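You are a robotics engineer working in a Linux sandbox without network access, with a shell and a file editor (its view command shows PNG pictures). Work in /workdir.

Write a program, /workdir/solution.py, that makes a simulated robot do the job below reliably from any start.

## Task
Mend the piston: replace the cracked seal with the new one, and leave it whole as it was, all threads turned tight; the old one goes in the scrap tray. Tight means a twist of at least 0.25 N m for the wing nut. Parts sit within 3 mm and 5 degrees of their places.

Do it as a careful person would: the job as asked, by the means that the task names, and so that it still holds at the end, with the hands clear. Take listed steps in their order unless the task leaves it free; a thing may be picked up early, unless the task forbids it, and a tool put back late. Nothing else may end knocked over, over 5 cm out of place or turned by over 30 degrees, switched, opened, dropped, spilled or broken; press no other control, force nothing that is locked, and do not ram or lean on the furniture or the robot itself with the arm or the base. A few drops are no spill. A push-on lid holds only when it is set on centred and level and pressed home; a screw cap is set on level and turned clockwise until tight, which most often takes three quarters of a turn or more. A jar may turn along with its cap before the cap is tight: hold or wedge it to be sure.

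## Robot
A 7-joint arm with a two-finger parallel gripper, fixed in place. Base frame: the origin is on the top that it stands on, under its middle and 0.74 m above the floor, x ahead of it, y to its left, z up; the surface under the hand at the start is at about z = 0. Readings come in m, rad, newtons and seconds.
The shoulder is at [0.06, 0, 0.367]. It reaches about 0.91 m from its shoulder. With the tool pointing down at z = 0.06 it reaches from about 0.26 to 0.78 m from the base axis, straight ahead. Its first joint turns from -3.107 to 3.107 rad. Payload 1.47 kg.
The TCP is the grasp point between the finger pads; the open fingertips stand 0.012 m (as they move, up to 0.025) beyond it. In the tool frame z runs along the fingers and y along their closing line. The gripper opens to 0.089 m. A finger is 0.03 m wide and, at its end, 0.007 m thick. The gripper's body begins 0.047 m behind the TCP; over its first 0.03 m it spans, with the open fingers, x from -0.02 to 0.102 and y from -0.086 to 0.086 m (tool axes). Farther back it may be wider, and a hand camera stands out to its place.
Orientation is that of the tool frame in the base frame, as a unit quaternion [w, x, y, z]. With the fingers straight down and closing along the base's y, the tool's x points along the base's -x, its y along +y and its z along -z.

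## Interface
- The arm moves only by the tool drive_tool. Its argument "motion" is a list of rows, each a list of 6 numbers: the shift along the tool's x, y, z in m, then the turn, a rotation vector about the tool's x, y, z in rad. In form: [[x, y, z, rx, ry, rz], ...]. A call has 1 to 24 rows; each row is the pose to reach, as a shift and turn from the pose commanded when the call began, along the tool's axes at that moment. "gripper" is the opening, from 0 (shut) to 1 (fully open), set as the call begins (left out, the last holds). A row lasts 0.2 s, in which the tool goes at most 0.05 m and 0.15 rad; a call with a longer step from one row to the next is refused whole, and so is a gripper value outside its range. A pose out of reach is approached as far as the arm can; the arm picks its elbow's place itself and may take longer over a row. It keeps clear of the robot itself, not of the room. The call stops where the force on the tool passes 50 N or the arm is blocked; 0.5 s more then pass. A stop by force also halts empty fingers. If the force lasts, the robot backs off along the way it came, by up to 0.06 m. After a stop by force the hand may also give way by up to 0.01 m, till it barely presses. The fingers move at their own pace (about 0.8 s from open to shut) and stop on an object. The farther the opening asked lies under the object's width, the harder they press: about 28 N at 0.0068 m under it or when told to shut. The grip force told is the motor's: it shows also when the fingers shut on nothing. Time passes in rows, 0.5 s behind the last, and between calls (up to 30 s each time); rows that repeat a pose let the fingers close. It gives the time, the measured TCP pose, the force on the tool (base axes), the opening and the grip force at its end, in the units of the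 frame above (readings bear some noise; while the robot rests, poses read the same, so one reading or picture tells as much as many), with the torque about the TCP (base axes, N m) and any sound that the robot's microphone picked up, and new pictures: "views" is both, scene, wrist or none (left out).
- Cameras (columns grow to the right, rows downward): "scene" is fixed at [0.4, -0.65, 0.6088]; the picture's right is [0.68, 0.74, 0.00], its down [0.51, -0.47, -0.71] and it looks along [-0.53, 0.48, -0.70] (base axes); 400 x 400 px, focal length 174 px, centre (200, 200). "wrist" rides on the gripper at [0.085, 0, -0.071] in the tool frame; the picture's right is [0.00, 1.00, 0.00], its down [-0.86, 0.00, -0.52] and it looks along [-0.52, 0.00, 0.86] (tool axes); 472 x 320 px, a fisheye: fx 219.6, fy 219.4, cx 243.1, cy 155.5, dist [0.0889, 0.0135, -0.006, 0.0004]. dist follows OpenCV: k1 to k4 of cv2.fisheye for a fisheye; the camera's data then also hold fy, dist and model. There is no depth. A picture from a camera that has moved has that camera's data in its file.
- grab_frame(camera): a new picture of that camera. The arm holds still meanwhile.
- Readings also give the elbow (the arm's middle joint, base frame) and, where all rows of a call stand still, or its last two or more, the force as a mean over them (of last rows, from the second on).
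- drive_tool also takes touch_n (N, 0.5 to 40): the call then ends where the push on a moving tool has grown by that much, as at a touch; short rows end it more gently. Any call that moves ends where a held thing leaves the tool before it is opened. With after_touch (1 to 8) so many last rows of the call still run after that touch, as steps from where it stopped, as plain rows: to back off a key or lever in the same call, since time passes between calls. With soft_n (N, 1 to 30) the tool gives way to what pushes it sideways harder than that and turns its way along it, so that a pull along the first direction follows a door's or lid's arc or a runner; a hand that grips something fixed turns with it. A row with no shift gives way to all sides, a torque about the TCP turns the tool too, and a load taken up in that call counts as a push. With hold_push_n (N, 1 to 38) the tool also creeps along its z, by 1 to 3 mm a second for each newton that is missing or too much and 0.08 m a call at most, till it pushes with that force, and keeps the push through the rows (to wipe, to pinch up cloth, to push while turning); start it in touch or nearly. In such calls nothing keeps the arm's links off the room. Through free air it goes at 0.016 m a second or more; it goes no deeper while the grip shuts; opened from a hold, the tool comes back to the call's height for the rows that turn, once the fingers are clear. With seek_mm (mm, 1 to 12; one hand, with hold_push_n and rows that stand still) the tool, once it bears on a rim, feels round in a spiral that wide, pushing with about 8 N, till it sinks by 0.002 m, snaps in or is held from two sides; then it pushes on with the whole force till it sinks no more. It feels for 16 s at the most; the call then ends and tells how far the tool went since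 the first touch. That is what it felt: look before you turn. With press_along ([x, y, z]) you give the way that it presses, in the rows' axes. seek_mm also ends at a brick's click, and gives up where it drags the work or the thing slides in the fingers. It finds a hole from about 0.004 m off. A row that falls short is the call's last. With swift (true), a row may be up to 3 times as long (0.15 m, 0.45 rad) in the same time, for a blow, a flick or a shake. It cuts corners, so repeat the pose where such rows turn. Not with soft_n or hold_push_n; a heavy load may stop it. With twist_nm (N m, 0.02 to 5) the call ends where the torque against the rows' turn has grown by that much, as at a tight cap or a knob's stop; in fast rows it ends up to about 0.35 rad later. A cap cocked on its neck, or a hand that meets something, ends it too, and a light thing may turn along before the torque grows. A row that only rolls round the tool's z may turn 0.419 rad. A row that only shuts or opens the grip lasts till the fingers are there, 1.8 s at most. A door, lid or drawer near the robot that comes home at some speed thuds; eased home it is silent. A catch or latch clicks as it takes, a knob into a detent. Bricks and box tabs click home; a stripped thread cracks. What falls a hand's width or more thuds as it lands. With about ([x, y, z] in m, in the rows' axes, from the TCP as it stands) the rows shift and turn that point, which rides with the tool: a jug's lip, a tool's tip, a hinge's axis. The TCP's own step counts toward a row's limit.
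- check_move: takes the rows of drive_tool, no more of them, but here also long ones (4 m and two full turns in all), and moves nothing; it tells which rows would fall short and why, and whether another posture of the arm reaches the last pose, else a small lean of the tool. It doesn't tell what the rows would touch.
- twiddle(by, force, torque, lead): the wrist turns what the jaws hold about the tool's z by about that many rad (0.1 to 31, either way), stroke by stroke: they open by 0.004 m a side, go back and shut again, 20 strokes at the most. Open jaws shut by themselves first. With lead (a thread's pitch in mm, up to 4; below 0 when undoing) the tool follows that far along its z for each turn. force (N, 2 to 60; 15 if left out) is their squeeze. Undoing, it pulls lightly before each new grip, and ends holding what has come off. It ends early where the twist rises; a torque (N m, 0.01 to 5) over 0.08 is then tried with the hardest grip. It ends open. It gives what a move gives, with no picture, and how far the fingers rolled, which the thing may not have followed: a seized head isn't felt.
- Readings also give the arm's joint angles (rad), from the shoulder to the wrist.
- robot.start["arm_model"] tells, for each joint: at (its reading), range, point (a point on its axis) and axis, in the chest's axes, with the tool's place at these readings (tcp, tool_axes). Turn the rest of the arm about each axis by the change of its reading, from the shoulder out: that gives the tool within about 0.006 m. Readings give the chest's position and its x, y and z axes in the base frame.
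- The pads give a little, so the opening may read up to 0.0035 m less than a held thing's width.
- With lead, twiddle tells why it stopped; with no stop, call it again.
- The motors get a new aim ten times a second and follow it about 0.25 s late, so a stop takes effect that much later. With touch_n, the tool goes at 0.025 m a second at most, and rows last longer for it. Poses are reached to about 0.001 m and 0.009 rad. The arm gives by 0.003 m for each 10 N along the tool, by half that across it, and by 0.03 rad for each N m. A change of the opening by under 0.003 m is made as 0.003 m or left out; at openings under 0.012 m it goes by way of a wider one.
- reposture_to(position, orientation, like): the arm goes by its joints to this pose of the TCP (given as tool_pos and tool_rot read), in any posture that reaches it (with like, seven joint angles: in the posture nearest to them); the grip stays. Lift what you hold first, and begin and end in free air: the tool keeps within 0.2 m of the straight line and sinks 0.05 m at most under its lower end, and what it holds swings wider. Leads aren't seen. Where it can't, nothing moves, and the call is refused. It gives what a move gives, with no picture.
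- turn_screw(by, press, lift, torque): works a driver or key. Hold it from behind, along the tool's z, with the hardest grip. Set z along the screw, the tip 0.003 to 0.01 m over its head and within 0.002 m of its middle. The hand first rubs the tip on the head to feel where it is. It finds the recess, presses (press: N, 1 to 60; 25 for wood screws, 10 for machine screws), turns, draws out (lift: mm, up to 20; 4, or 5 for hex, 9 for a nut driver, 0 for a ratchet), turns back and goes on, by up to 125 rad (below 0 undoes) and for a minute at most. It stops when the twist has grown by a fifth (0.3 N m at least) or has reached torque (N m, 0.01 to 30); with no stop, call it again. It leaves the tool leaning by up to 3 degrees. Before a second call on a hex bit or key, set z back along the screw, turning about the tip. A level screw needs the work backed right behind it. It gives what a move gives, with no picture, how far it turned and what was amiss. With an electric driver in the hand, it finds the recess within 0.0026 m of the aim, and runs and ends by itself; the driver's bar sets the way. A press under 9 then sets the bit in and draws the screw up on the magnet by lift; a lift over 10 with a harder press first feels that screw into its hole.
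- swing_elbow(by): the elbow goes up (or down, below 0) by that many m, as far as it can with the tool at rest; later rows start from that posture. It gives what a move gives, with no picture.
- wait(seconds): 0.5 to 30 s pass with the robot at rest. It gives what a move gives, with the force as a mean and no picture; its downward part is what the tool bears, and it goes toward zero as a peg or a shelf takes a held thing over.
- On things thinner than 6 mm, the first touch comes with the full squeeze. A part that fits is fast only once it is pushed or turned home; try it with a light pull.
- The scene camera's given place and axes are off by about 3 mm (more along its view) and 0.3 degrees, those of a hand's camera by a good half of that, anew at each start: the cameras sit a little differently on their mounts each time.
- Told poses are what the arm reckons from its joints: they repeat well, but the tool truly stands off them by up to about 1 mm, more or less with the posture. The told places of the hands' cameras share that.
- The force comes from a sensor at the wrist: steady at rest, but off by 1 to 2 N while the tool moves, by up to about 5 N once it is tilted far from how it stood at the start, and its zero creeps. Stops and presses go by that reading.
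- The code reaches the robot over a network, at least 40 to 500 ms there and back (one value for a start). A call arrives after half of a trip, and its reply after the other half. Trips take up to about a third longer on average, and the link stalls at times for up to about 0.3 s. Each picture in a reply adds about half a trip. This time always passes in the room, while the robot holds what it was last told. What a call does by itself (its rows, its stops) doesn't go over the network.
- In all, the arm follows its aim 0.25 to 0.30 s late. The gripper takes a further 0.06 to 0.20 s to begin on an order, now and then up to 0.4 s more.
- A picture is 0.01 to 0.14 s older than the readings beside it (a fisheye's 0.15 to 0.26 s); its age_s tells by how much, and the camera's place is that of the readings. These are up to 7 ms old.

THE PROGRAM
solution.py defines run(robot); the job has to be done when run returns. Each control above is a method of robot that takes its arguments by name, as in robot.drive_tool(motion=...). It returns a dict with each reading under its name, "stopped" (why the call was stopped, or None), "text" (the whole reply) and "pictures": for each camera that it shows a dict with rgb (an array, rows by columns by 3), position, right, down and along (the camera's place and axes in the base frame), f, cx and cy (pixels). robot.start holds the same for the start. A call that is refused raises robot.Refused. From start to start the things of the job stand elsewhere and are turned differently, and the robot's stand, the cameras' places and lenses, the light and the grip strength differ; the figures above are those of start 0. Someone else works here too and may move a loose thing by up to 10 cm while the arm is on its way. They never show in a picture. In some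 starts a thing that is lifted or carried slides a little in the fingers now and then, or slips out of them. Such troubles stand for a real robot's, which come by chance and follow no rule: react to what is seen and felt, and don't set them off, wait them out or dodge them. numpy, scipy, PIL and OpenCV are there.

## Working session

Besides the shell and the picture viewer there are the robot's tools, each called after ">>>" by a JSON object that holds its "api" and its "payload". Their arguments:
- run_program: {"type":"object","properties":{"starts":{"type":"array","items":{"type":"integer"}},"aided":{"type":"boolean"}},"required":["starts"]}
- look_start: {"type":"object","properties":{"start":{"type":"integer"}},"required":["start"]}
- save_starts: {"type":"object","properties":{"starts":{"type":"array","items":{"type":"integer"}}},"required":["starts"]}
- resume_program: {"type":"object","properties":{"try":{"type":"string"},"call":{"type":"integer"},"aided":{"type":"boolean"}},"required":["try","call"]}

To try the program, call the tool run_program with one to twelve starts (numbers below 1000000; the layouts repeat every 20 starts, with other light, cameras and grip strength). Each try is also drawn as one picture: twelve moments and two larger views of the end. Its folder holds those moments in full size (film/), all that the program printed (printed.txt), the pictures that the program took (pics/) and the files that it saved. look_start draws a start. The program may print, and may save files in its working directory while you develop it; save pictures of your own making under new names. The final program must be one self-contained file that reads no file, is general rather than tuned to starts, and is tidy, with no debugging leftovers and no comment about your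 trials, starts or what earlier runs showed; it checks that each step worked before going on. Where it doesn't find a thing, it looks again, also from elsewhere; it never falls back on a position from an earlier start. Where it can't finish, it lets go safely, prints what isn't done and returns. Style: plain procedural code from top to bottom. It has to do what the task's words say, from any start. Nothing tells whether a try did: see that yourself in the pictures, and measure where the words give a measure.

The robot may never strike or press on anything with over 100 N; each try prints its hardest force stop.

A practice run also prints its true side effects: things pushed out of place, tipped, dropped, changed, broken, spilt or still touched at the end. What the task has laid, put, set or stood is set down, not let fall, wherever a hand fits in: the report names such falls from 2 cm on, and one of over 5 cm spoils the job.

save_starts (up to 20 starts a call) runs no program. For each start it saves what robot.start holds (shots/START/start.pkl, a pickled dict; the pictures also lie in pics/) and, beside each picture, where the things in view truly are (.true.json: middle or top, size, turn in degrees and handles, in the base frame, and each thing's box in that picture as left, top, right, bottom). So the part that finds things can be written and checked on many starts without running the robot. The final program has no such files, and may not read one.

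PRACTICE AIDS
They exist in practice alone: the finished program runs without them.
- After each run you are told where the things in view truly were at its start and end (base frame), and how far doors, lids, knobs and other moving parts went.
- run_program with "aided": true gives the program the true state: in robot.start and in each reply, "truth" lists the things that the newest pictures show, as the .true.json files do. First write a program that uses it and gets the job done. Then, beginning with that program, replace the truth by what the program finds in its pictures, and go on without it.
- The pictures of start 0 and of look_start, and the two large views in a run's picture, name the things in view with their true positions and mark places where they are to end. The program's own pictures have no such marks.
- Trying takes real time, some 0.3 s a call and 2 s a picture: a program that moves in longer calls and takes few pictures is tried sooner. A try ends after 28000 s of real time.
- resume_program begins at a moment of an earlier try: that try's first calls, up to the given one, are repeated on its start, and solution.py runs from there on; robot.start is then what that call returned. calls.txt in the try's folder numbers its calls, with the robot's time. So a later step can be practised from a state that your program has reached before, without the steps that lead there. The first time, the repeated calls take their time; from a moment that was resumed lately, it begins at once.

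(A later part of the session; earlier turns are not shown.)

```bash
cd /workdir && cat src/50_handle.py src/60_nut.py
```

```text
# ---------------------------------------------------------------- holding a part

def holds(job, part):
    return abs(job.reading["opening"] - part.held_width) < 0.004


def grip_pose(stance, point, yaw, width, pitch=0.0, aside=0.0):
    """The hand's pose for a grip, pitched about the closing line and set aside across it if asked."""
    rotation = hand_rotation(yaw, pitch * spin(yaw)[:, 1])
    tips = point + (stance.tips + 0.015 * abs(np.sin(pitch))) * UP + aside * spin(yaw)[:, 0]
    return tips - tip_reach(width) * rotation[:, 2], rotation


def choose_grip(job, part):
    """The best grip as its pose, its width and whether it is the plain, upright one that the rod needs."""
    stance, spot, yaw = part.stance, part.pose[0], yaw_of(part.pose)
    ways, leanings = [(0.0, stance.width, 0.0)], [(0.0, 0.0)]
    if not on_rod(job, part):
        leanings = [(pitch, aside) for pitch in (0.0, 0.2, -0.2, 0.4, -0.4) for aside in (0.0, 0.006, -0.006)]
        if stance is job.parts.nut.stances[0]:
            ways += [(0.35, stance.width, 0.004), (-0.35, stance.width, 0.004), (np.pi / 2, WING_SPAN, 0.004)]
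    things, grips = obstacles(job, part, piston=not on_rod(job, part)), []
    for (skew, width, awkward), (pitch, aside) in product(ways, leanings):
        for turn in yaws_for(spot, yaw + skew, np.pi if (stance.period or 0) >= np.pi else None):
            pose = grip_pose(stance, spot, turn, width, pitch, aside)
            trouble = awkward + 0.01 * abs(pitch) + 0.6 * abs(aside)
            if on_rod(job, part) or WRIST_REACH[0] < polar(pose[0] - WRIST_BACK * pose[1][:, 2])[0] < WRIST_REACH[1]:
                room = clearance(things, pose, width + 0.02)
                merit = ease(things, pose, width + 0.02) - trouble + 0.03 * (trouble == 0 and room > 0.002)
                grips.append((merit, room, pose, width, trouble == 0))
    _, room, pose, width, plain = max(grips, key=lambda grip: grip[0], default=(0, -1, None, None, None))
    note("grip", part.name, room, width, plain, None if pose is None else np.degrees(hand_angles(pose[1])[1]).round())
    if room < -0.004 and not on_rod(job, part):
        raise Setback(f"there is no room to take the {part.name}")
    return pose, width, plain


def fit_in_hand(job, part, view, guess):
    """The held part's pose in the tool frame as the picture shows it: it can slide and swivel between the pads."""
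    pose = fit(part.stance, compose(view.tool, guess), [view], job.mount, [0.003, 0.0002, 0.003, 0, 0.1, 0],
               axes=view.tool[1], reaches=WIDE_SEARCH)[0]
    return compose(invert(view.tool), pose)


def grasp(job, part, pose, width):
    """Come down to the pose, shut the fingers and note how the part lies in them."""
    if not move(job, pose, step=0.005, touch_n=5) and hand(job)[0][2] > pose[0][2] + 0.003:
        raise Setback(f"the fingers met something on the way to the {part.name}")
    set_opening(job, 0.0)
    part.held_width = width
    if not holds(job, part):
        raise Setback(f"the fingers did not close on the {part.name}")
    view = look(job)
    seen = fit(part.stance, part.pose, [view], job.mount, [0.001, 0.001, 0, 0, 0, 0.05 * bool(part.stance.period)])[0]
    part.in_hand = compose(invert(view.tool), seen)
    part.in_hand[0][1] = 0.0
    part.seen_in_hand = fit_in_hand(job, part, view, part.in_hand)


def check_grip(job, part):
    """Make sure that the part is still held, and follow it if it has slid."""
    if not holds(job, part):
        raise Setback(f"the {part.name} slipped out of the fingers")
    seen = fit_in_hand(job, part, look(job), part.seen_in_hand)
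    slide = compose(seen, invert(part.seen_in_hand))
    note("check", part.name, seen[0] - part.seen_in_hand[0], Rotation.from_matrix(slide[1]).as_rotvec())
    if np.linalg.norm(seen[0] - part.seen_in_hand[0]) > 0.001 or Rotation.from_matrix(slide[1]).magnitude() > 0.04:
        part.in_hand, part.seen_in_hand = compose(slide, part.in_hand), seen


def held_pose(job, part):
    return compose(hand(job), part.in_hand)


def hand_for(part, point, yaw):
    """The hand's pose that holds the part at this point and yaw, as level as the reach allows."""
    return compose((point, Rotation.from_rotvec(lean_at(point)).as_matrix() @ spin(yaw)), invert(part.in_hand))


def yaw_in_hand(part):
    return split(np.diag([-1.0, 1.0, -1.0]) @ part.in_hand[1])[0]


def roomiest_yaw(job, part, point, yaws):
    """Of these yaws of the hand, the one with most room to set the held part at the point; returns the part's yaw."""
    things = obstacles(job, part, piston=apart(point, job.rod) > 0.003)
    return max(yaws + yaw_in_hand(part), key=lambda yaw: ease(things, hand_for(part, point, yaw), part.held_width + 0.012))


def feel_down(job, part, z, step=0.0007, force=2.5):
    """Lower the held part to this height at most; returns whether it touched something."""
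    touched = not shift(job, (z - held_pose(job, part)[0][2]) * UP, step=step, touch_n=force)
    if not holds(job, part):
        raise Setback(f"the {part.name} slipped out of the fingers")
    return touched


def let_go(job, part, point):
    """Leave the part at this point: open a little and rise clear."""
    part.pose, part.in_hand = (point, spin(yaw_of(held_pose(job, part)))), None
    set_opening(job, part.held_width + 0.012)
    shift(job, 0.03 * UP, step=0.01)


# ---------------------------------------------------------------- parts on the table

def set_down(job, part, point, yaw):
    """Set the held part down gently on what lies at this point."""
    travel(job, hand_for(part, point + 0.035 * UP, yaw))
    check_grip(job, part)
    near = point + (0.007 + 0.03 * np.linalg.norm(lean_at(point))) * UP
    if not move(job, hand_for(part, near, yaw), step=0.005, touch_n=4) and held_pose(job, part)[0][2] > near[2] + 0.003:
        raise Setback(f"the {part.name} could not be lowered to its place")
    if not feel_down(job, part, point[2] - 0.01):
        raise Setback(f"the {part.name} met nothing to stand on")
    note("set down", part.name, held_pose(job, part)[0])
    let_go(job, part, at(held_pose(job, part)[0], point[2]))


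def park(job, part):
    spot = free_spots(job, 0.29, 0.6)[0]
    set_down(job, part, spot, roomiest_yaw(job, part, spot, yaws_for(spot)))


def take_from_table(job, part, grip):
    """Take the part as the function grip advises, after a last look from just above; returns whether the grip is plain."""
    (position, rotation), width, _ = grip(job, part)
    travel(job, (position + 0.05 * UP, rotation), gripper=min(1.0, (width + 0.03) / FULL_OPENING))
    if not recognise(job, part, [part.stance], [part.pose[0]], [look(job)], 0.006, yaw=yaw_of(part.pose)):
        raise Setback(f"the {part.name} is not where it was")
    pose, width, plain = grip(job, part)
    approach = go if Rotation.from_matrix(rotation.T @ pose[1]).magnitude() < 0.3 else travel
    approach(job, (pose[0] + 0.028 * UP, pose[1]), gripper=min(1.0, (width + 0.02) / FULL_OPENING))
    grasp(job, part, pose, width)
    rise(job, CARRY_Z)
    return plain


def turning_poses(stance, point, yaw):
    """The hand's poses for taking a fallen part and for leaving it turned up."""
    return [grip_pose(stance, point, yaw, stance.width, pitch, -0.009) for pitch in TURNING_PITCHES]


def turning_grip(job, part):
    return turning_poses(part.stance, part.pose[0], yaw_of(part.pose))[0], part.stance.width, False


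def turning_room(things, stance, point, yaw):
    """The room for turning up a fallen part that lies so; the joints allow it only with the hand pitched sideways."""
    if not (0.37 < polar(point)[0] < 0.51 and 1.1 < abs(roll_at(point, yaw)) < 2.3 and point[2] < 0.003):
        return -1.0
    return min(clearance(things, pose, stance.width + 0.02) for pose in turning_poses(stance, point, yaw))


def turn_up(job, part):
    """Take a fallen part with the hand pitched one way, set it down pitched the other way, and see how it settles."""
    take_from_table(job, part, turning_grip)
    spot, yaw = part.pose[0], yaw_of(part.pose)
    position, rotation = turning_poses(part.stance, spot, yaw)[1]
    go(job, (at(position, 0.12), rotation))
    go(job, (at(position, 0.055), rotation), step=0.01, touch_n=4)
    if shift(job, -0.035 * UP, step=0.001, touch_n=2.5):
        raise Setback(f"the {part.name} met nothing to stand on")
    let_go(job, part, spot)
    go(job, (at(spot, CARRY_Z), hand_rotation(yaw)))
    if not see_at(job, part, spot):
        raise Setback(f"the {part.name} has rolled away")


def pick_up(job, part, upright=True):
    """Take the part from the table. From an awkward place it is first moved clear, and if it has fallen, turned up."""
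    for _ in range(8):
        fallen_over = upright and part.stance.fallen
        if fallen_over and turning_room(obstacles(job, part), part.stance, part.pose[0], yaw_of(part.pose)) > 0.005:
            turn_up(job, part)
            continue
        plain = take_from_table(job, part, choose_grip)
        if fallen_over:
            things, spots = obstacles(job), free_spots(job, 0.39, 0.49)[:80]
            places = [(spot, roll_at(spot, roll)) for spot in spots for roll in (-2.1, -1.7, -1.3, 1.3, 1.7, 2.1)]
            set_down(job, part, *max(places, key=lambda place: min(turning_room(things, part.stance, *place), 0.035)))
        elif plain:
            return
        else:
            park(job, part)
    raise Setback(f"the {part.name} cannot be gripped upright")


def prise_loose(job, seal):
    """Tip a spreader that has jammed in a seal, by squeezing the seal's wall and the spreader's hub together."""
    things, spot, width = obstacles(job, seal), seal.pose[0], 0.041

    def astride(yaw):
        rotation = hand_rotation(yaw, 0.17 * spin(yaw)[:, 0])
        return spot - 0.0085 * spin(yaw)[:, 1] + 0.0155 * UP - tip_reach(width) * rotation[:, 2], rotation

    things = things[apart(things, spot) > seal.stance.radius]
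    pose = max(map(astride, yaws_for(spot)), key=lambda pose: ease(things, pose, width + 0.014))
    travel(job, (pose[0] + 0.03 * UP, pose[1]), gripper=(width + 0.014) / FULL_OPENING)
    go(job, pose, step=0.003, touch_n=4)
    set_opening(job, width - 0.007)
    set_opening(job, width + 0.014)
    shift(job, 0.03 * UP, step=0.01)


# ---------------------------------------------------------------- parts on the rod

def grasp_on_rod(job, part, pose):
    travel(job, (at(pose[0], max(pose[0][2] + 0.025, 0.15)), pose[1]), gripper=(part.stance.width + 0.02) / FULL_OPENING)
    grasp(job, part, pose, part.stance.width)


def lift_off(job, part):
    """Take the part off the rod."""
    grasp_on_rod(job, part, choose_grip(job, part)[0])
    if not shift(job, (CARRY_Z - hand(job)[0][2]) * UP, step=0.005, touch_n=25):
        raise Setback(f"the {part.name} does not come off the rod")


def find_hole(job, part, yaw, depth):
    """Feel the held part onto the rod: its end is tapered, so the search circles the spot where the part sank lowest."""
    travel(job, hand_for(part, at(job.rod, ROD_TOP + 0.025), yaw))
    middle, lowest, misses, snug = job.rod, np.inf, 0, part is job.parts.new_seal
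    for _ in range(24):
        spot = middle + spin(2.4 * misses) @ [0.0007 * np.sqrt(misses), 0.0, 0.0]
        go(job, hand_for(part, at(spot, ROD_TOP + 0.008), yaw), step=0.01)
        check_grip(job, part)
        go(job, hand_for(part, at(spot, ROD_TOP + 0.003), yaw), step=0.003)
        feel_down(job, part, ROD_TOP - (0.013 if snug else 0.008), step=0.0005, force=14 if snug else 3)
        foot = held_pose(job, part)[0]
        note("probe", part.name, spot - job.rod, foot - job.rod, job.reading["ft_force"])
        if foot[2] < ROD_TOP - depth:
            return
        middle, lowest, misses = (foot, foot[2], 1) if foot[2] < lowest - 0.0005 else (middle, lowest, misses + 1)
    raise Setback(f"the {part.name} does not go onto the rod")


def slide_home(job, part, yaw):
    """Slide the held part down the rod until it is seated, and leave it there; the snug seal is pressed home."""
    move(job, hand_for(part, at(job.rod, part.seat + 0.004), yaw), step=0.002, touch_n=6)
    force = max(15 - job.reading["ft_force"][2], 5) if part is job.parts.new_seal else 3
    feel_down(job, part, part.seat - 0.006, force=force)
    note("seated", part.name, held_pose(job, part)[0] - job.rod, job.reading["ft_force"])
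    let_go(job, part, at(job.rod, part.seat))
# ---------------------------------------------------------------- the wing nut

def turn_nut(job, angle, step=0.14, **options):
    """Turn the held nut (anticlockwise if positive) and follow its thread; returns whether nothing stopped it."""
    count = int(np.ceil(abs(angle) / step))
    row = -angle / count * np.array([0, 0, PITCH / (2 * np.pi), 0, 0, 1.0])
    before = hand_angles(hand(job)[1])[0]
    done = all(drive(job, np.outer(np.arange(1, min(count - k, 24) + 1), row), **options) for k in range(0, count, 24))
    turned = angle if done else angle / 2 + wrap(hand_angles(hand(job)[1])[0] - before - angle / 2)
    nut = job.parts.nut
    nut.pose = (nut.pose[0] + turned / (2 * np.pi) * PITCH * UP, spin(turned) @ nut.pose[1])
    if not holds(job, nut):
        raise Setback("the wing nut slipped out of the fingers")
    return done


def regrip_nut(job, roll):
    """Take the nut on the rod by its hub, wings between the pads, with the last joint as near this roll as may be."""
    nut = job.parts.nut
    wanted = roll_at(job.rod, roll)
    pose = grip_pose(nut.stance, nut.pose[0], wanted + wrap(yaw_of(nut.pose) - wanted, np.pi), nut.stance.width)
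    if np.linalg.norm(hand(job)[0] - pose[0]) > 0.01:
        travel(job, (pose[0] + 0.025 * UP, pose[1]), gripper=SWING_OPENING / FULL_OPENING)
    else:
        set_opening(job, SWING_OPENING)
    go(job, pose, step=0.01)
    set_opening(job, 0.0)
    nut.held_width = nut.stance.width
    if not holds(job, nut):
        raise Setback("the fingers did not close on the wing nut")


def roll_now(job):
    return roll_at(job.rod, hand_angles(hand(job)[1])[0])


def nut_is_free(job):
    """A light pull tells whether the thread holds the nut; a free nut is set back on the rod's end."""
    free = shift(job, 0.005 * UP, step=0.0005, touch_n=4)
    if free:
        shift(job, -0.005 * UP, step=0.0007, touch_n=2.5)
    return free


def unscrew(job):
    """Turn the nut off the thread and leave it resting on the rod's end."""
    nut = job.parts.nut
    for _ in range(24):
        regrip_nut(job, STROKE_END - 0.6)
        turn_nut(job, roll_now(job) + STROKE_END)
        if nut.pose[0][2] > THREAD_START - PITCH / 2 and nut_is_free(job):
            set_opening(job, SWING_OPENING)
            shift(job, 0.03 * UP, step=0.01)
            if not recognise(job, nut, [nut.stance], [at(job.rod, THREAD_START)], [look(job)], 0.0):
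                raise Setback("the wing nut does not rest on the rod's end")
            return
    raise Setback("the wing nut does not come off")


def start_nut(job):
    """Set the held nut on the rod's end and give it its first turn."""
    nut = job.parts.nut
    yaw = roll_at(job.rod, -1.1) + yaw_in_hand(nut)
    find_hole(job, nut, yaw, 0.002)
    nut.pose, nut.in_hand = (at(job.rod, THREAD_START), spin(yaw)), None
    turn_nut(job, roll_now(job) - STROKE_END)


def screw_down(job):
    """Run the nut down its thread and tighten it."""
    nut = job.parts.nut
    for stroke in range(20):
        regrip_nut(job, 0.6 - STROKE_END)
        ran = turn_nut(job, roll_now(job) - STROKE_END, step=0.14 if nut.pose[0][2] > nut.seat + PITCH else 0.06, twist_nm=0.1)
        note("do up", nut.pose[0][2], job.reading["opening"], job.reading["moment"], job.reading["ft_force"], ran)
        if stroke == 1 and ran and nut_is_free(job):
            raise Setback("the wing nut has not taken the thread")
        if not ran and nut.pose[0][2] < nut.seat + 2 * PITCH:
            break
    twists = [0.0]
    while min(twists[-2:]) < TIGHT:
        if len(twists) > 200:
            raise Setback("the wing nut does not get tight")
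        if roll_now(job) > 2.5:
            regrip_nut(job, 0.6 - STROKE_END)
        turn_nut(job, -0.08 if twists[-1] < 0.1 else -0.04 if twists[-1] < 0.3 else -0.015, step=0.02)
        twists.append(job.reading["moment"][2])
    note("tight", np.round(twists, 2).tolist())
    set_opening(job, SWING_OPENING)
    rise(job, CARRY_Z)
```

```bash
cd /workdir && cat src/70_job.py src/81_try.py src/90_spy.py; cat tmp/lib.py tmp/ed.py; ls runs
```

```text
# ---------------------------------------------------------------- the steps of the job

def seal_around(job, part):
    """The seal in which a part on the table lies, if any."""
    for seal in (job.parts.old_seal, job.parts.new_seal):
        if seal is not part and seal.pose is not None and not on_rod(job, seal) and apart(part.pose[0], seal.pose[0]) < 0.025:
            return seal
    return None


def take(job, part):
    """Get the part into the hand, from the rod or from the table; what lies in a seal is first laid aside."""
    if on_rod(job, part):
        if part is job.parts.nut:
            unscrew(job)
        return lift_off(job, part)
    for other in (job.parts.nut, job.parts.weight, job.parts.spreader):
        if seal_around(job, other) is part:
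            persist(job, lay_aside, other)
    if part is job.parts.spreader and seal_around(job, part):
        prise_loose(job, seal_around(job, part))
    pick_up(job, part, upright=part is not job.parts.old_seal)


def lay_aside(job, part):
    if on_rod(job, part) or in_tray(job, part.pose[0], 0.0) or seal_around(job, part):
        take(job, part)
        park(job, part)


def lies_in_tray(job, part):
    return part.pose[0][2] < TRAY_RIM / 2 and in_tray(job, part.pose[0], 0.006 - part.stance.radius)


def scrap(job, part):
    """Set the part down in the tray, which is looked at again on arrival, and see that it lies there."""
    survey_table(job)
    if not lies_in_tray(job, part):
        take(job, part)
        middle = at(job.tray[0], TRAY_FLOOR)
        yaw = roomiest_yaw(job, part, middle, yaws_for(middle, yaw_of(job.tray) + np.pi / 2, np.pi))
        travel(job, hand_for(part, middle + 0.06 * UP, yaw))
        rim = make_rim(TRAY_HALF, TRAY_RIM)
        match = best_fit(rim, [job.tray], [look(job)], job.mount, 0.004, [0.003, 0.003, 0, 0, 0, 0.03])[1]
        note("tray again", match)
        if match < 0.6 * job.least_match:
            raise Setback("the scrap tray is not where it was")
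        set_down(job, part, middle, yaw)
    if not (see_at(job, part, part.pose[0]) and lies_in_tray(job, part)):
        raise Setback(f"the {part.name} is not in the scrap tray")


def fit_on(job, part):
    """Put the part on the rod and see that it is home; one that sits high or askew is gripped anew and pressed."""
    period = part.stances[0].period
    if not on_rod(job, part):
        take(job, part)
        yaw = roomiest_yaw(job, part, at(job.rod, part.seat), yaws_for(job.rod, job.rod_yaw - yaw_in_hand(part), period))
        find_hole(job, part, yaw, 0.005)
        slide_home(job, part, yaw)
        job.last_roll = roll_now(job)
    for allowed in np.array([0.0012, 0.0018, 0.0025]) + (0.0 if part is job.parts.new_seal else 0.0015):
        if not see_on_rod(job, part):
            raise Setback(f"the {part.name} is not on the rod")
        askew = wrap(yaw_of(part.pose) - job.rod_yaw, period) if period else 0.0
        if part.pose[0][2] < part.seat + allowed and abs(askew) < 0.06:
            return
        job.last_roll -= np.copysign(np.pi / 2, job.last_roll)
        grasp_on_rod(job, part, grip_pose(part.stance, part.pose[0], roll_at(job.rod, job.last_roll), part.stance.width))
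        slide_home(job, part, yaw_of(held_pose(job, part)) - askew)
    raise Setback(f"the {part.name} does not sit home")


def screw_on(job, nut):
    """Start the nut on the thread, run it down and tighten it, and see that it is down."""
    if on_rod(job, nut) and nut.pose[0][2] > THREAD_START + 0.0015:
        lift_off(job, nut)
        park(job, nut)
    if not on_rod(job, nut):
        take(job, nut)
        start_nut(job)
    screw_down(job)
    if not see_on_rod(job, nut) or nut.pose[0][2] > nut.seat + 0.0025:
        raise Setback("the wing nut is not down on the valve weight")


def free_hand(job):
    """Get the hand empty and up: a part that is still held is set down on the table."""
    for part in vars(job.parts).values():
        if part.in_hand is not None and holds(job, part):
            if shift(job, max(CARRY_Z - hand(job)[0][2], 0.0) * UP, step=0.005, touch_n=25):
                survey_table(job)
                park(job, part)
        part.in_hand = None
    set_opening(job, max(job.reading["opening"] + 0.012, 0.036))
    rise(job, CARRY_Z)


def persist(job, step, part):
    """Do a step; after each setback the part is looked for anew."""
    for attempt in range(10):
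        try:
            if attempt:
                free_hand(job)
                if not see_on_rod(job, part):
                    find_on_table(job, part)
            return step(job, part)
        except (Setback, job.robot.Refused) as setback:
            print(f"Setback: {setback}.")
            note("SETBACK", setback)
    raise Failure(f"the {part.name} could not be handled")


def run(robot):
    start, parts = robot.start, make_parts()
    job = SimpleNamespace(robot=robot, reading=start, parts=parts, mount=np.zeros(6), covered=None, last_roll=0.0,
                          bracket=pose_of(start)[1] @ CAMERA_IN_HAND @ camera_axes(start["pictures"]["wrist"]))
    steps = [("take off the wing nut", lay_aside, parts.nut),
             ("take off the valve weight", lay_aside, parts.weight),
             ("take off the spreader", lay_aside, parts.spreader),
             ("put the cracked seal in the scrap tray", scrap, parts.old_seal),
             ("fit the new seal", fit_on, parts.new_seal),
             ("fit the spreader", fit_on, parts.spreader),
             ("fit the valve weight", fit_on, parts.weight),
             ("tighten the wing nut", screw_on, parts.nut),
             ("see that the cracked seal is still in the tray", scrap, parts.old_seal)]
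    try:
        find_piston(job)
        find_on_table(job, parts.new_seal)
        while steps:
            note("=====", steps[0][1].__name__, steps[0][2].name, job)
            persist(job, *steps[0][1:])
            steps.pop(0)
        print("The piston is mended.")
    except (Setback, Failure, robot.Refused) as reason:
        print(f"Stopped, as {reason}. Not done: {'; '.join(step[0] for step in steps)}.")
        with suppress(Setback, robot.Refused):
            free_hand(job)
    with suppress(Setback, robot.Refused):
        rise(job, HIGH_Z)
def run(robot):
    start, parts = robot.start, make_parts()
    job = SimpleNamespace(robot=robot, reading=start, parts=parts, covered=None, last_roll=0.0)
    drive(job, [np.zeros(6)], views="wrist")
    job.bracket = pose_of(job.reading)[1] @ CAMERA_IN_HAND @ camera_axes(job.reading["pictures"]["wrist"])
    job.rod, job.rod_yaw, job.least_match = np.array([0.106, -0.389, 0.0]), np.radians(134.66), 0.72 * 0.4564
    job.mount = np.array([-0.2, -1.4, 2.4, -8.3, 3.1, 2.3]) / 1000
    job.block = (job.rod, spin(np.radians(134.9)))
    for p in (parts.weight, parts.spreader, parts.new_seal): p.pose = (at(job.rod, p.seat), np.eye(3))
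    parts.old_seal.pose = (np.array([0.335, -0.539, 0.004]), np.eye(3))
    note("=====", "screw_on", "nut", job)
    free_hand(job)
    find_on_table(job, parts.nut)
    persist(job, screw_on, parts.nut)
    persist(job, scrap, parts.old_seal)
import pickle, time, traceback, base64, zlib
LOG = open("log.txt", "w", buffering=1)
RECORD = []
TRUTH = {}
TAG = ["start"]
SABOTAGE = 0.0
SPY = []


def note(*items):
    def short(x):
        if isinstance(x, np.ndarray): return str(np.round(x * 1000, 1))
        if isinstance(x, float): return "%.4f" % x
        return str(x).replace("array", "")
    if items[0] == "=====":
        TAG[0] = items[1] + " " + items[2]; SPY[0].job = job = items[3]; items = items[:3]
    if items[0] in ("=====", "SETBACK") and SPY[0].job is not None:
        job = SPY[0].job
        state = {k: v for k, v in vars(job).items() if k not in ("robot", "reading", "parts")}
        state["parts"] = {k: dict(pose=p.pose, in_hand=p.in_hand, seen_in_hand=p.seen_in_hand, held_width=p.held_width, stance=[s is p.stance for s in p.stances].index(True)) for k, p in vars(job.parts).items()}
        RECORD.append(("job", SPY[0].calls, dict(state=base64.b64encode(zlib.compress(pickle.dumps(state))).decode(), tag=TAG[0], why=items[0])))
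    if items[0] == "stack": RECORD.append(("mount", 0, dict(mount=items[3], rod=items[1])))
    print(*[short(x) for x in items], file=LOG)


class Spy:
    def __init__(self, robot):
        self.robot, self.start, self.Refused, self.calls, self.job, self.dropped = robot, robot.start, robot.Refused, 0, None, set()
        self.rng = np.random.default_rng(int(np.asarray(robot.start["pictures"]["wrist"]["rgb"]).sum()) if robot.start.get("pictures") else 0)
        self.take(robot.start)
        SPY.append(self)

    def take(self, r):
        for t in r.get("truth", []):
            if "centre" in t:
                old = TRUTH.get(t["name"])
                TRUTH[t["name"]] = t
                if old and (np.abs(np.array(old["centre"]) - t["centre"]).max() > 0.0015 or abs(old["tilt"] - t["tilt"]) > 1):
                    inhand = (np.array(t["centre"]) - pose_of(r)[0]) @ pose_of(r)[1]
                    note("      truth", t["name"], t["centre"], t["yaw"], t["tilt"], inhand if np.linalg.norm(inhand) < 0.06 else "")
        if r.get("pictures"):
            RECORD.append((TAG[0], self.calls, {k: v for k, v in r.items() if k != "arm_model"}))

    def drop(self, kw):
        job = self.job
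        if not SABOTAGE or job is None or TAG[0] in self.dropped or len(kw.get("motion", [])) < 3: return None
        held = [p for p in vars(job.parts).values() if p.in_hand is not None]
        rows = np.array(kw["motion"])
        if not held or np.linalg.norm(rows[-1, :2]) < 0.06 or hand(job)[0][2] > 0.2: return None
        self.dropped.add(TAG[0])
        if self.rng.random() > SABOTAGE: return None
        k = int(self.rng.integers(0, len(rows) - 1))
        before = hand(job)
        if k: r = self.call("drive_tool", motion=rows[:k].tolist())
        now = pose_of(r) if k else before
        rest = [compose(invert(now), compose(before, (row[:3], Rotation.from_rotvec(row[3:]).as_matrix()))) for row in rows[k:]]
        self.call("drive_tool", motion=[np.r_[p, Rotation.from_matrix(R).as_rotvec()].tolist() for p, R in rest], gripper=(held[0].held_width + 0.005) / FULL_OPENING)
        r = self.call("drive_tool", motion=[[0] * 6], gripper=0.0)
        note("SABOTAGE", held[0].name, k, len(rows))
        return {**r, "stopped": "the held thing left the tool"}

    def call(self, name, **kw):
        r = getattr(self.robot, name)(**kw)
        self.calls += 1
        extra = [l for l in r["text"].split("\n") if l.split(":")[0] not in ('time_s', 'tool_pos', 'tool_rot', 'ft_force', 'moment', 'opening', 'gripper_force', 'joint angles', 'elbow', "joints allow a turn about the tool's z of", 'chest position', 'chest axes', 'mean force')]
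        extra = " ".join(extra).replace("the force on the tool changed by as much as was asked; the commanded pose now lies on the row's line, as far along as the tool got", "TOUCH")
        if "tool_pos" in r:
            yaw, lean = hand_angles(pose_of(r)[1])
            print("   #%d" % self.calls, name[:5], r["time_s"], np.round(pose_of(r)[0] * 1000, 1), "y%.0f l%.0f" % (np.degrees(yaw), np.degrees(np.linalg.norm(lean))), r["opening"], r["ft_force"], r["moment"][2], extra[:200], file=LOG)
        self.take(r)
        return r

    def __getattr__(self, name):
        return lambda **kw: self.drop(kw) or self.call(name, **kw)


plain_run = run


def run(robot):
    try:
        plain_run(Spy(robot))
    except Exception:
        note(traceback.format_exc()); print(traceback.format_exc()[-200:])
    note("cpu", time.process_time())
    pickle.dump(RECORD, open("record.pkl", "wb"))
import pickle,sys,glob,os
for f in ('05_head','10_shapes','20_fit'): exec(open(f'/workdir/src/{f}.py').read())
from PIL import Image, ImageDraw
def load(run):
    R=pickle.load(open((f'/workdir/runs/{run}record.pkl' if run.endswith('/') else glob.glob(f'/workdir/runs/{run}*/record.pkl')[0]),'rb'))
    st=R[0][2]; bracket=(pose_of(st)[1]@CAMERA_IN_HAND)@camera_axes(st['pictures']['wrist'])
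    mount=np.zeros(6); out=[]; rod=None
    for tag,n,r in R:
        if tag=='job': continue
        if tag=='mount': mount=r['mount']; rod=r['rod']; continue
        if 'wrist' in r['pictures'] and 'tool_pos' in r:
            v=make_view(r['pictures']['wrist'],r,bracket); v.tag=tag; v.n=n; v.truth={t['name']:t for t in r.get('truth',[]) if 'centre' in t}; v.r=r; out.append(v)
    return out,mount,rod
def img(view,scale=1,gamma=1.0):
    im=Image.fromarray(np.uint8(255*(np.clip(view.rgb,0,255)/255)**gamma)); im=im.resize((int(im.width*scale),int(im.height*scale)),Image.BICUBIC)
    ImageDraw.Draw(im).text((3,3),f'{view.tag} #{view.n}',fill=(255,0,255)); return im
def overlay(shape,pose,view,mount,size=110,scale=5,dots=True):
    pts,n=outline(shape,pose,view,mount); px=project(view,placed(pose,pts if len(pts) else shape.points),mount); c=np.round((px.min(0)+px.max(0))/2).astype(int)-size//2
    im=Image.fromarray(np.uint8(255*(view.rgb/255)**0.7)).crop((c[0],c[1],c[0]+size,c[1]+size)).resize((int(size*scale),)*2,Image.BICUBIC); d=ImageDraw.Draw(im)
    if dots:
        for p in (px-c+0.5)*scale: d.ellipse([p[0]-.7,p[1]-.7,p[0]+.7,p[1]+.7],fill=(255,0,0))
    return im
def tile(ims,cols,out='/workdir/tmp/a.png'):
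    w=max(i.width for i in ims);h=max(i.height for i in ims)
    M=Image.new('RGB',(w*cols,h*((len(ims)+cols-1)//cols)))
    for k,i in enumerate(ims): M.paste(i,((k%cols)*w,(k//cols)*h))
    M.save(out)
def tpose(t): return at(t['centre'],t['foot_top_z'][0]), spin(np.radians(t['yaw']))
RUNS=['014_start0/','013_start1/','013_start2/','013_start3/','013_start4/','013_start5/','013_start6/','013_start7/','014_start8/','014_start9/','014_start10/','014_start11/','013_start12/','014_start13/','014_start14/','014_start15/','014_start16/','014_start17/','014_start18/','014_start19/']
def truth_at(V,k):
    T={}
    for v in V[:k+1]: T.update(v.truth)
    return T
def edit(name, *pairs):
    p=f'/workdir/src/{name}.py'; s=open(p).read()
    for a,b in pairs:
        assert s.count(a)==1,(name,s.count(a),a)
        s=s.replace(a,b)
    open(p,'w').write(s)
002_start1
003_start0
004_start0
005_start0
006_start0
007_start0
008_start0
009_start0
010_start0
010_start12
011_start0
012_start0
013_start1
013_start12
013_start17
013_start2
013_start3
013_start4
013_start5
013_start6
013_start7
014_start0
014_start10
014_start11
014_start13
014_start14
014_start15
014_start16
014_start17
014_start18
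014_start19
014_start8
014_start9
015_start9
016_start13
017_start0
017_start12
017_start13
017_start6
018_start21
018_start22
018_start23
018_start24
018_start25
018_start27
018_start28
018_start29
018_start30
018_start31
018_start34
018_start35
019_start29
020_start29
021_start13
022_start29
```

```bash
cd /workdir && ls runs/022_start29 runs/022_start29/film | head -40; head -90 runs/022_start29/log.txt | cut -c1-230
```

```text
runs/022_start29:
calls.txt
film
film.png
log.txt
pics
printed.txt
record.pkl
solution.py

runs/022_start29/film:
00_544s.png
01_577s.png
02_647s.png
03_682s.png
04_719s.png
05_760s.png
06_845s.png
07_891s.png
08_939s.png
09_993s.png
10_1101s.png
11_1141s.png
   #1 drive 546.2 [ 105.5 -388.5  185.4] y160 l0 0.0326 [0.0, 0.9, 0.1] -0.01 
===== screw_on nut
   #2 drive 547.5 [ 105.5 -388.5  185.4] y160 l0 0.0449 [0.2, 0.9, 0.1] -0.01 
   #3 drive 549.2 [ 105.3 -388.4  329.9] y160 l0 0.0449 [0.4, 0.8, 0.4] -0.01 
   #4 drive 552.7 [ -53.  -456.7  379.1] y76 l24 0.0449 [-0.1, 0.6, 0.4] 0.01 
   #5 drive 553.6 [ -52.6 -456.9  379.6] y76 l24 0.0449 [0.3, 0.6, 0.7] -0.01 
   #6 drive 555.1 [  37.  -378.9  379.6] y86 l25 0.0449 [0.0, 0.5, 0.5] 0.0 
   #7 drive 556.0 [  36.6 -379.4  379.8] y86 l25 0.0449 [0.0, 0.8, 0.3] 0.0 
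   #8 drive 558.6 [ 122.8 -526.1  380.3] y97 l25 0.0449 [-0.4, 0.7, 0.3] 0.01 
   #9 drive 560.3 [ 122.8 -526.1  380.4] y97 l25 0.0449 [-0.3, 0.6, 0.4] 0.0 
   #10 drive 562.2 [ 275.9 -416.5  380.8] y117 l24 0.0449 [-0.2, 0.5, 0.1] -0.01 
   #11 drive 563.1 [ 275.8 -416.9  380.8] y117 l24 0.0449 [-0.1, 0.5, 0.2] -0.02 
   #12 drive 564.6 [ 171.1 -363.4  379.6] y107 l25 0.0449 [0.4, 0.7, 0.5] -0.04 
   #13 drive 565.5 [ 171.5 -363.8  379.9] y107 l25 0.0449 [0.1, 1.0, 0.4] -0.03 
spot tray [ 334.3 -538.5    0. ] 0.7284
spots wing nut [(([ 131., -306.]), 0.27), (([-252., -782.]), 0.25), (([ 134., -282.]), 0.2), (([-194., -809.]), 0.18), (([ -87., -722.]), 0.17), (([-162., -552.]), 0.17), (([-329., -712.]), 0.16), (([ -54., -759.]), 0.16)]
   #14 drive 570.9 [ 130.9 -305.8  184.5] y-147 l0 0.0884 [0.3, 0.9, 0.5] -0.01 
   #15 drive 571.8 [ 131.  -305.9  184.8] y-147 l0 0.0884 [0.3, 0.9, 0.5] -0.01 
   #16 drive 576.7 [ 131.  -306.3  184.7] y48 l0 0.0884 [0.1, 0.8, 0.6] 0.0 
   #17 drive 579.8 [ 131.5 -307.   185. ] y-46 l0 0.0884 [-0.2, 0.6, 0.6] 0.0 
   #18 drive 580.7 [ 131.4 -306.9  184.9] y-46 l0 0.0884 [-0.2, 0.5, 0.5] 0.0 
recognise wing nut 0 [ 133.4 -301.2    1.9] 92.3259 0.2389 0.1594
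recognise wing nut 96 [ 124.9 -300.3    3.5] 164.2290 0.3035 0.1843
recognise wing nut 123 [ 127.3 -301.1    0.4] 165.8105 0.5055 0.2654
recognise wing nut 180 [ 132.8 -301.4    0.7] 1.1815 0.2079 0.1605
grip wing nut -0.0019 0.0510 False [ -6000. -22000.      0.]
   #19 drive 588.2 [ 117.7 -299.7  185.6] y102 l16 0.0802 [0.0, 0.6, 0.7] -0.04 
   #20 drive 590.7 [ 113.8 -298.   185. ] y166 l23 0.0802 [-0.3, 0.6, 0.4] -0.04 
   #21 drive 592.2 [ 111.8 -297.4   77.6] y165 l23 0.0802 [0.2, 0.6, 0.8] -0.06 
   #22 drive 593.1 [ 112.  -297.1   77.7] y165 l23 0.0802 [0.1, 0.7, 0.6] -0.05 
recognise wing nut 123 [ 127.2 -300.9    0. ] 165.3203 0.4443 0.1999
grip wing nut -0.0010 0.0510 False [ -6000. -22000.      0.]
   #23 drive 594.9 [ 113.4 -297.2   55.5] y165 l23 0.0717 [0.0, 0.6, 0.4] -0.04 
   #24 drive 596.1 [ 113.4 -296.4   50.4] y165 l23 0.0711 [-0.1, 1.9, 0.4] -0.06 stopped in row 3: TOUCH
SETBACK the fingers met something on the way to the wing nut
   #25 drive 597.4 [ 112.8 -297.2   50.9] y165 l23 0.0833 [0.0, 0.4, 0.4] -0.04 
   #26 drive 599.1 [ 113.5 -296.5  184.2] y165 l23 0.0833 [-0.2, 0.7, 0.5] -0.05 
   #27 drive 601.4 [ 113.1 -296.   330.9] y165 l23 0.0833 [0.0, 0.6, 0.2] -0.05 
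   #28 drive 602.4 [ 113.4 -296.4  330.8] y165 l23 0.0833 [0.0, 0.6, 0.1] -0.05 
   #29 drive 604.3 [ 106.  -390.2  185. ] y148 l0 0.0887 [0.5, 0.6, 0.4] -0.01 
   #30 drive 605.2 [ 105.9 -390.   185.5] y148 l0 0.0887 [0.4, 0.6, 0.3] -0.01 
   #31 drive 608.5 [ 106.1 -388.4  184.4] y45 l0 0.0887 [0.2, 0.6, 0.8] 0.0 
   #32 drive 609.4 [ 106.1 -388.6  184.4] y45 l0 0.0887 [0.5, 0.7, 0.8] 0.0 
recognise wing nut 0 [ 106.2 -389.8  110.4] -29.5300 0.1555 0.0151
   #33 drive 611.6 [ 105.4 -388.5  330.6] y45 l0 0.0887 [0.4, 0.6, 0.5] 0.0 
   #34 drive 613.7 [ -52.6 -456.5  379.2] y76 l25 0.0887 [0.2, 0.4, 0.6] -0.01 
   #35 drive 614.6 [ -52.4 -456.3  379.3] y76 l24 0.0887 [0.1, 0.5, 0.4] 0.0 
   #36 drive 616.1 [  35.7 -379.2  379.2] y87 l25 0.0887 [0.4, 0.1, 0.4] -0.02 
   #37 drive 617.0 [  35.7 -379.   379.6] y87 l25 0.0887 [0.2, 0.0, 0.6] -0.01 
   #38 drive 618.8 [ 122.7 -526.8  379. ] y97 l24 0.0887 [0.1, 0.7, 0.4] -0.01 
   #39 drive 619.7 [ 122.7 -526.6  379.3] y97 l25 0.0887 [0.2, 0.6, 0.4] -0.02 
   #40 drive 621.6 [ 276.5 -417.5  380.6] y117 l24 0.0887 [0.6, 0.4, 0.7] -0.05 
   #41 drive 622.5 [ 276.2 -418.   380.8] y117 l24 0.0887 [0.3, 0.5, 0.6] -0.04 
   #42 drive 624.1 [ 170.6 -362.9  378.7] y107 l25 0.0887 [0.0, 0.4, 0.6] -0.02 
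   #43 drive 624.9 [ 171.3 -363.4  379. ] y107 l25 0.0887 [0.1, 0.2, 0.4] -0.02 
spot tray [ 334.2 -538.5    0. ] 0.7706
spots wing nut [(([ 131., -289.]), 0.3), (([ 124., -314.]), 0.26), (([-254., -782.]), 0.25), (([-194., -809.]), 0.18), (([ -87., -724.]), 0.17), (([-162., -552.]), 0.17), (([-332., -709.]), 0.17), (([-164., -719.]), 0.16)]
   #44 drive 630.3 [ 130.1 -289.2  185.1] y-144 l0 0.0887 [0.5, 0.7, 0.7] 0.0 
   #45 drive 631.2 [ 130.  -289.2  185.4] y-144 l0 0.0887 [0.4, 0.8, 0.9] 0.0 
   #46 drive 636.1 [ 130.  -288.8  185.3] y50 l0 0.0887 [0.3, 1.0, 0.3] -0.01 
   #47 drive 639.2 [ 131.4 -289.   184.4] y-45 l0 0.0887 [0.2, 0.5, 0.6] 0.0 
   #48 drive 640.1 [ 131.4 -289.   184.3] y-45 l0 0.0887 [0.1, 0.4, 0.6] 0.0 
recognise wing nut 0 [ 132.8 -300.6    2.5] 89.8654 0.2050 0.1701
recognise wing nut 96 [ 124.7 -299.9    3.5] 164.0288 0.2937 0.2177
recognise wing nut 123 [ 127.  -301.1    0.7] 165.7780 0.4841 0.2886
recognise wing nut 180 [ 132.7 -300.3   -2.5] -24.0306 0.1970 0.1715
grip wing nut -0.0016 0.0510 False [ -6000. -22000.      0.]
   #49 drive 647.5 [ 118.4 -295.1  184.9] y103 l16 0.0809 [0.4, 0.3, 0.8] -0.03 
   #50 drive 650.1 [ 112.9 -297.6  185.3] y166 l23 0.0809 [0.0, 0.4, 0.6] -0.04 
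   #51 drive 651.6 [ 112.3 -297.3   77.4] y166 l23 0.0809 [-0.2, 0.5, 0.7] -0.06 
   #52 drive 652.5 [ 112.8 -296.9   77.7] y166 l23 0.0809 [-0.1, 0.6, 0.5] -0.04 
recognise wing nut 123 [ 127.3 -300.9    0. ] 165.4322 0.4161 0.1835
grip wing nut -0.0013 0.0510 False [ -6000. -22000.      0.]
   #53 drive 654.2 [ 112.8 -297.3   56.2] y166 l23 0.0707 [0.2, 0.5, 0.5] -0.04 
   #54 drive 655.5 [ 113.  -297.    50.6] y166 l23 0.0707 [0.2, 1.5, 0.9] -0.05 stopped in row 3: TOUCH
SETBACK the fingers met something on the way to the wing nut
   #55 drive 656.8 [ 113.  -297.1   50.6] y166 l23 0.083 [0.0, 0.5, 0.4] -0.04 
   #56 drive 658.5 [ 112.1 -297.3  185.6] y165 l23 0.083 [0.2, 0.2, 0.4] -0.03 
   #57 drive 660.8 [ 112.1 -297.9  330. ] y165 l23 0.083 [0.0, 0.9, 0.5] -0.07 
   #58 drive 661.8 [ 112.  -298.   329.8] y165 l23 0.083 [0.1, 0.6, 0.3] -0.06 
   #59 drive 663.4 [ 106.8 -388.6  183.9] y149 l0 0.0887 [0.5, 0.3, 0.9] 0.0 
   #60 drive 664.3 [ 106.6 -388.3  184.2] y149 l0 0.0887 [0.5, 0.5, 0.7] 0.0 
   #61 drive 667.7 [ 105.8 -389.1  185.4] y45 l0 0.0887 [0.4, 0.4, 0.4] 0.0 
   #62 drive 668.5 [ 105.7 -389.1  185.4] y45 l0 0.0887 [0.2, 0.5, 0.4] -0.01 
recognise wing nut 0 [ 106.2 -389.3  123.2] -30.1728 0.1269 0.0192
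   #63 drive 670.9 [ 106.2 -389.1  330.2] y45 l0 0.0887 [0.7, 0.9, 0.8] 0.0 
   #64 drive 673.2 [ -53.4 -456.   379.2] y76 l25 0.0887 [0.5, 0.7, 0.6] -0.02 
   #65 drive 674.0 [ -53.1 -455.9  379.5] y76 l25 0.0887 [0.4, 0.9, 0.7] -0.01 
   #66 drive 675.8 [  36.5 -379.3  380.1] y86 l25 0.0887 [0.3, 0.5, 0.7] -0.02 
   #67 drive 676.6 [  36.1 -379.6  380.1] y86 l25 0.0887 [0.3, 0.4, 0.6] -0.02 
```

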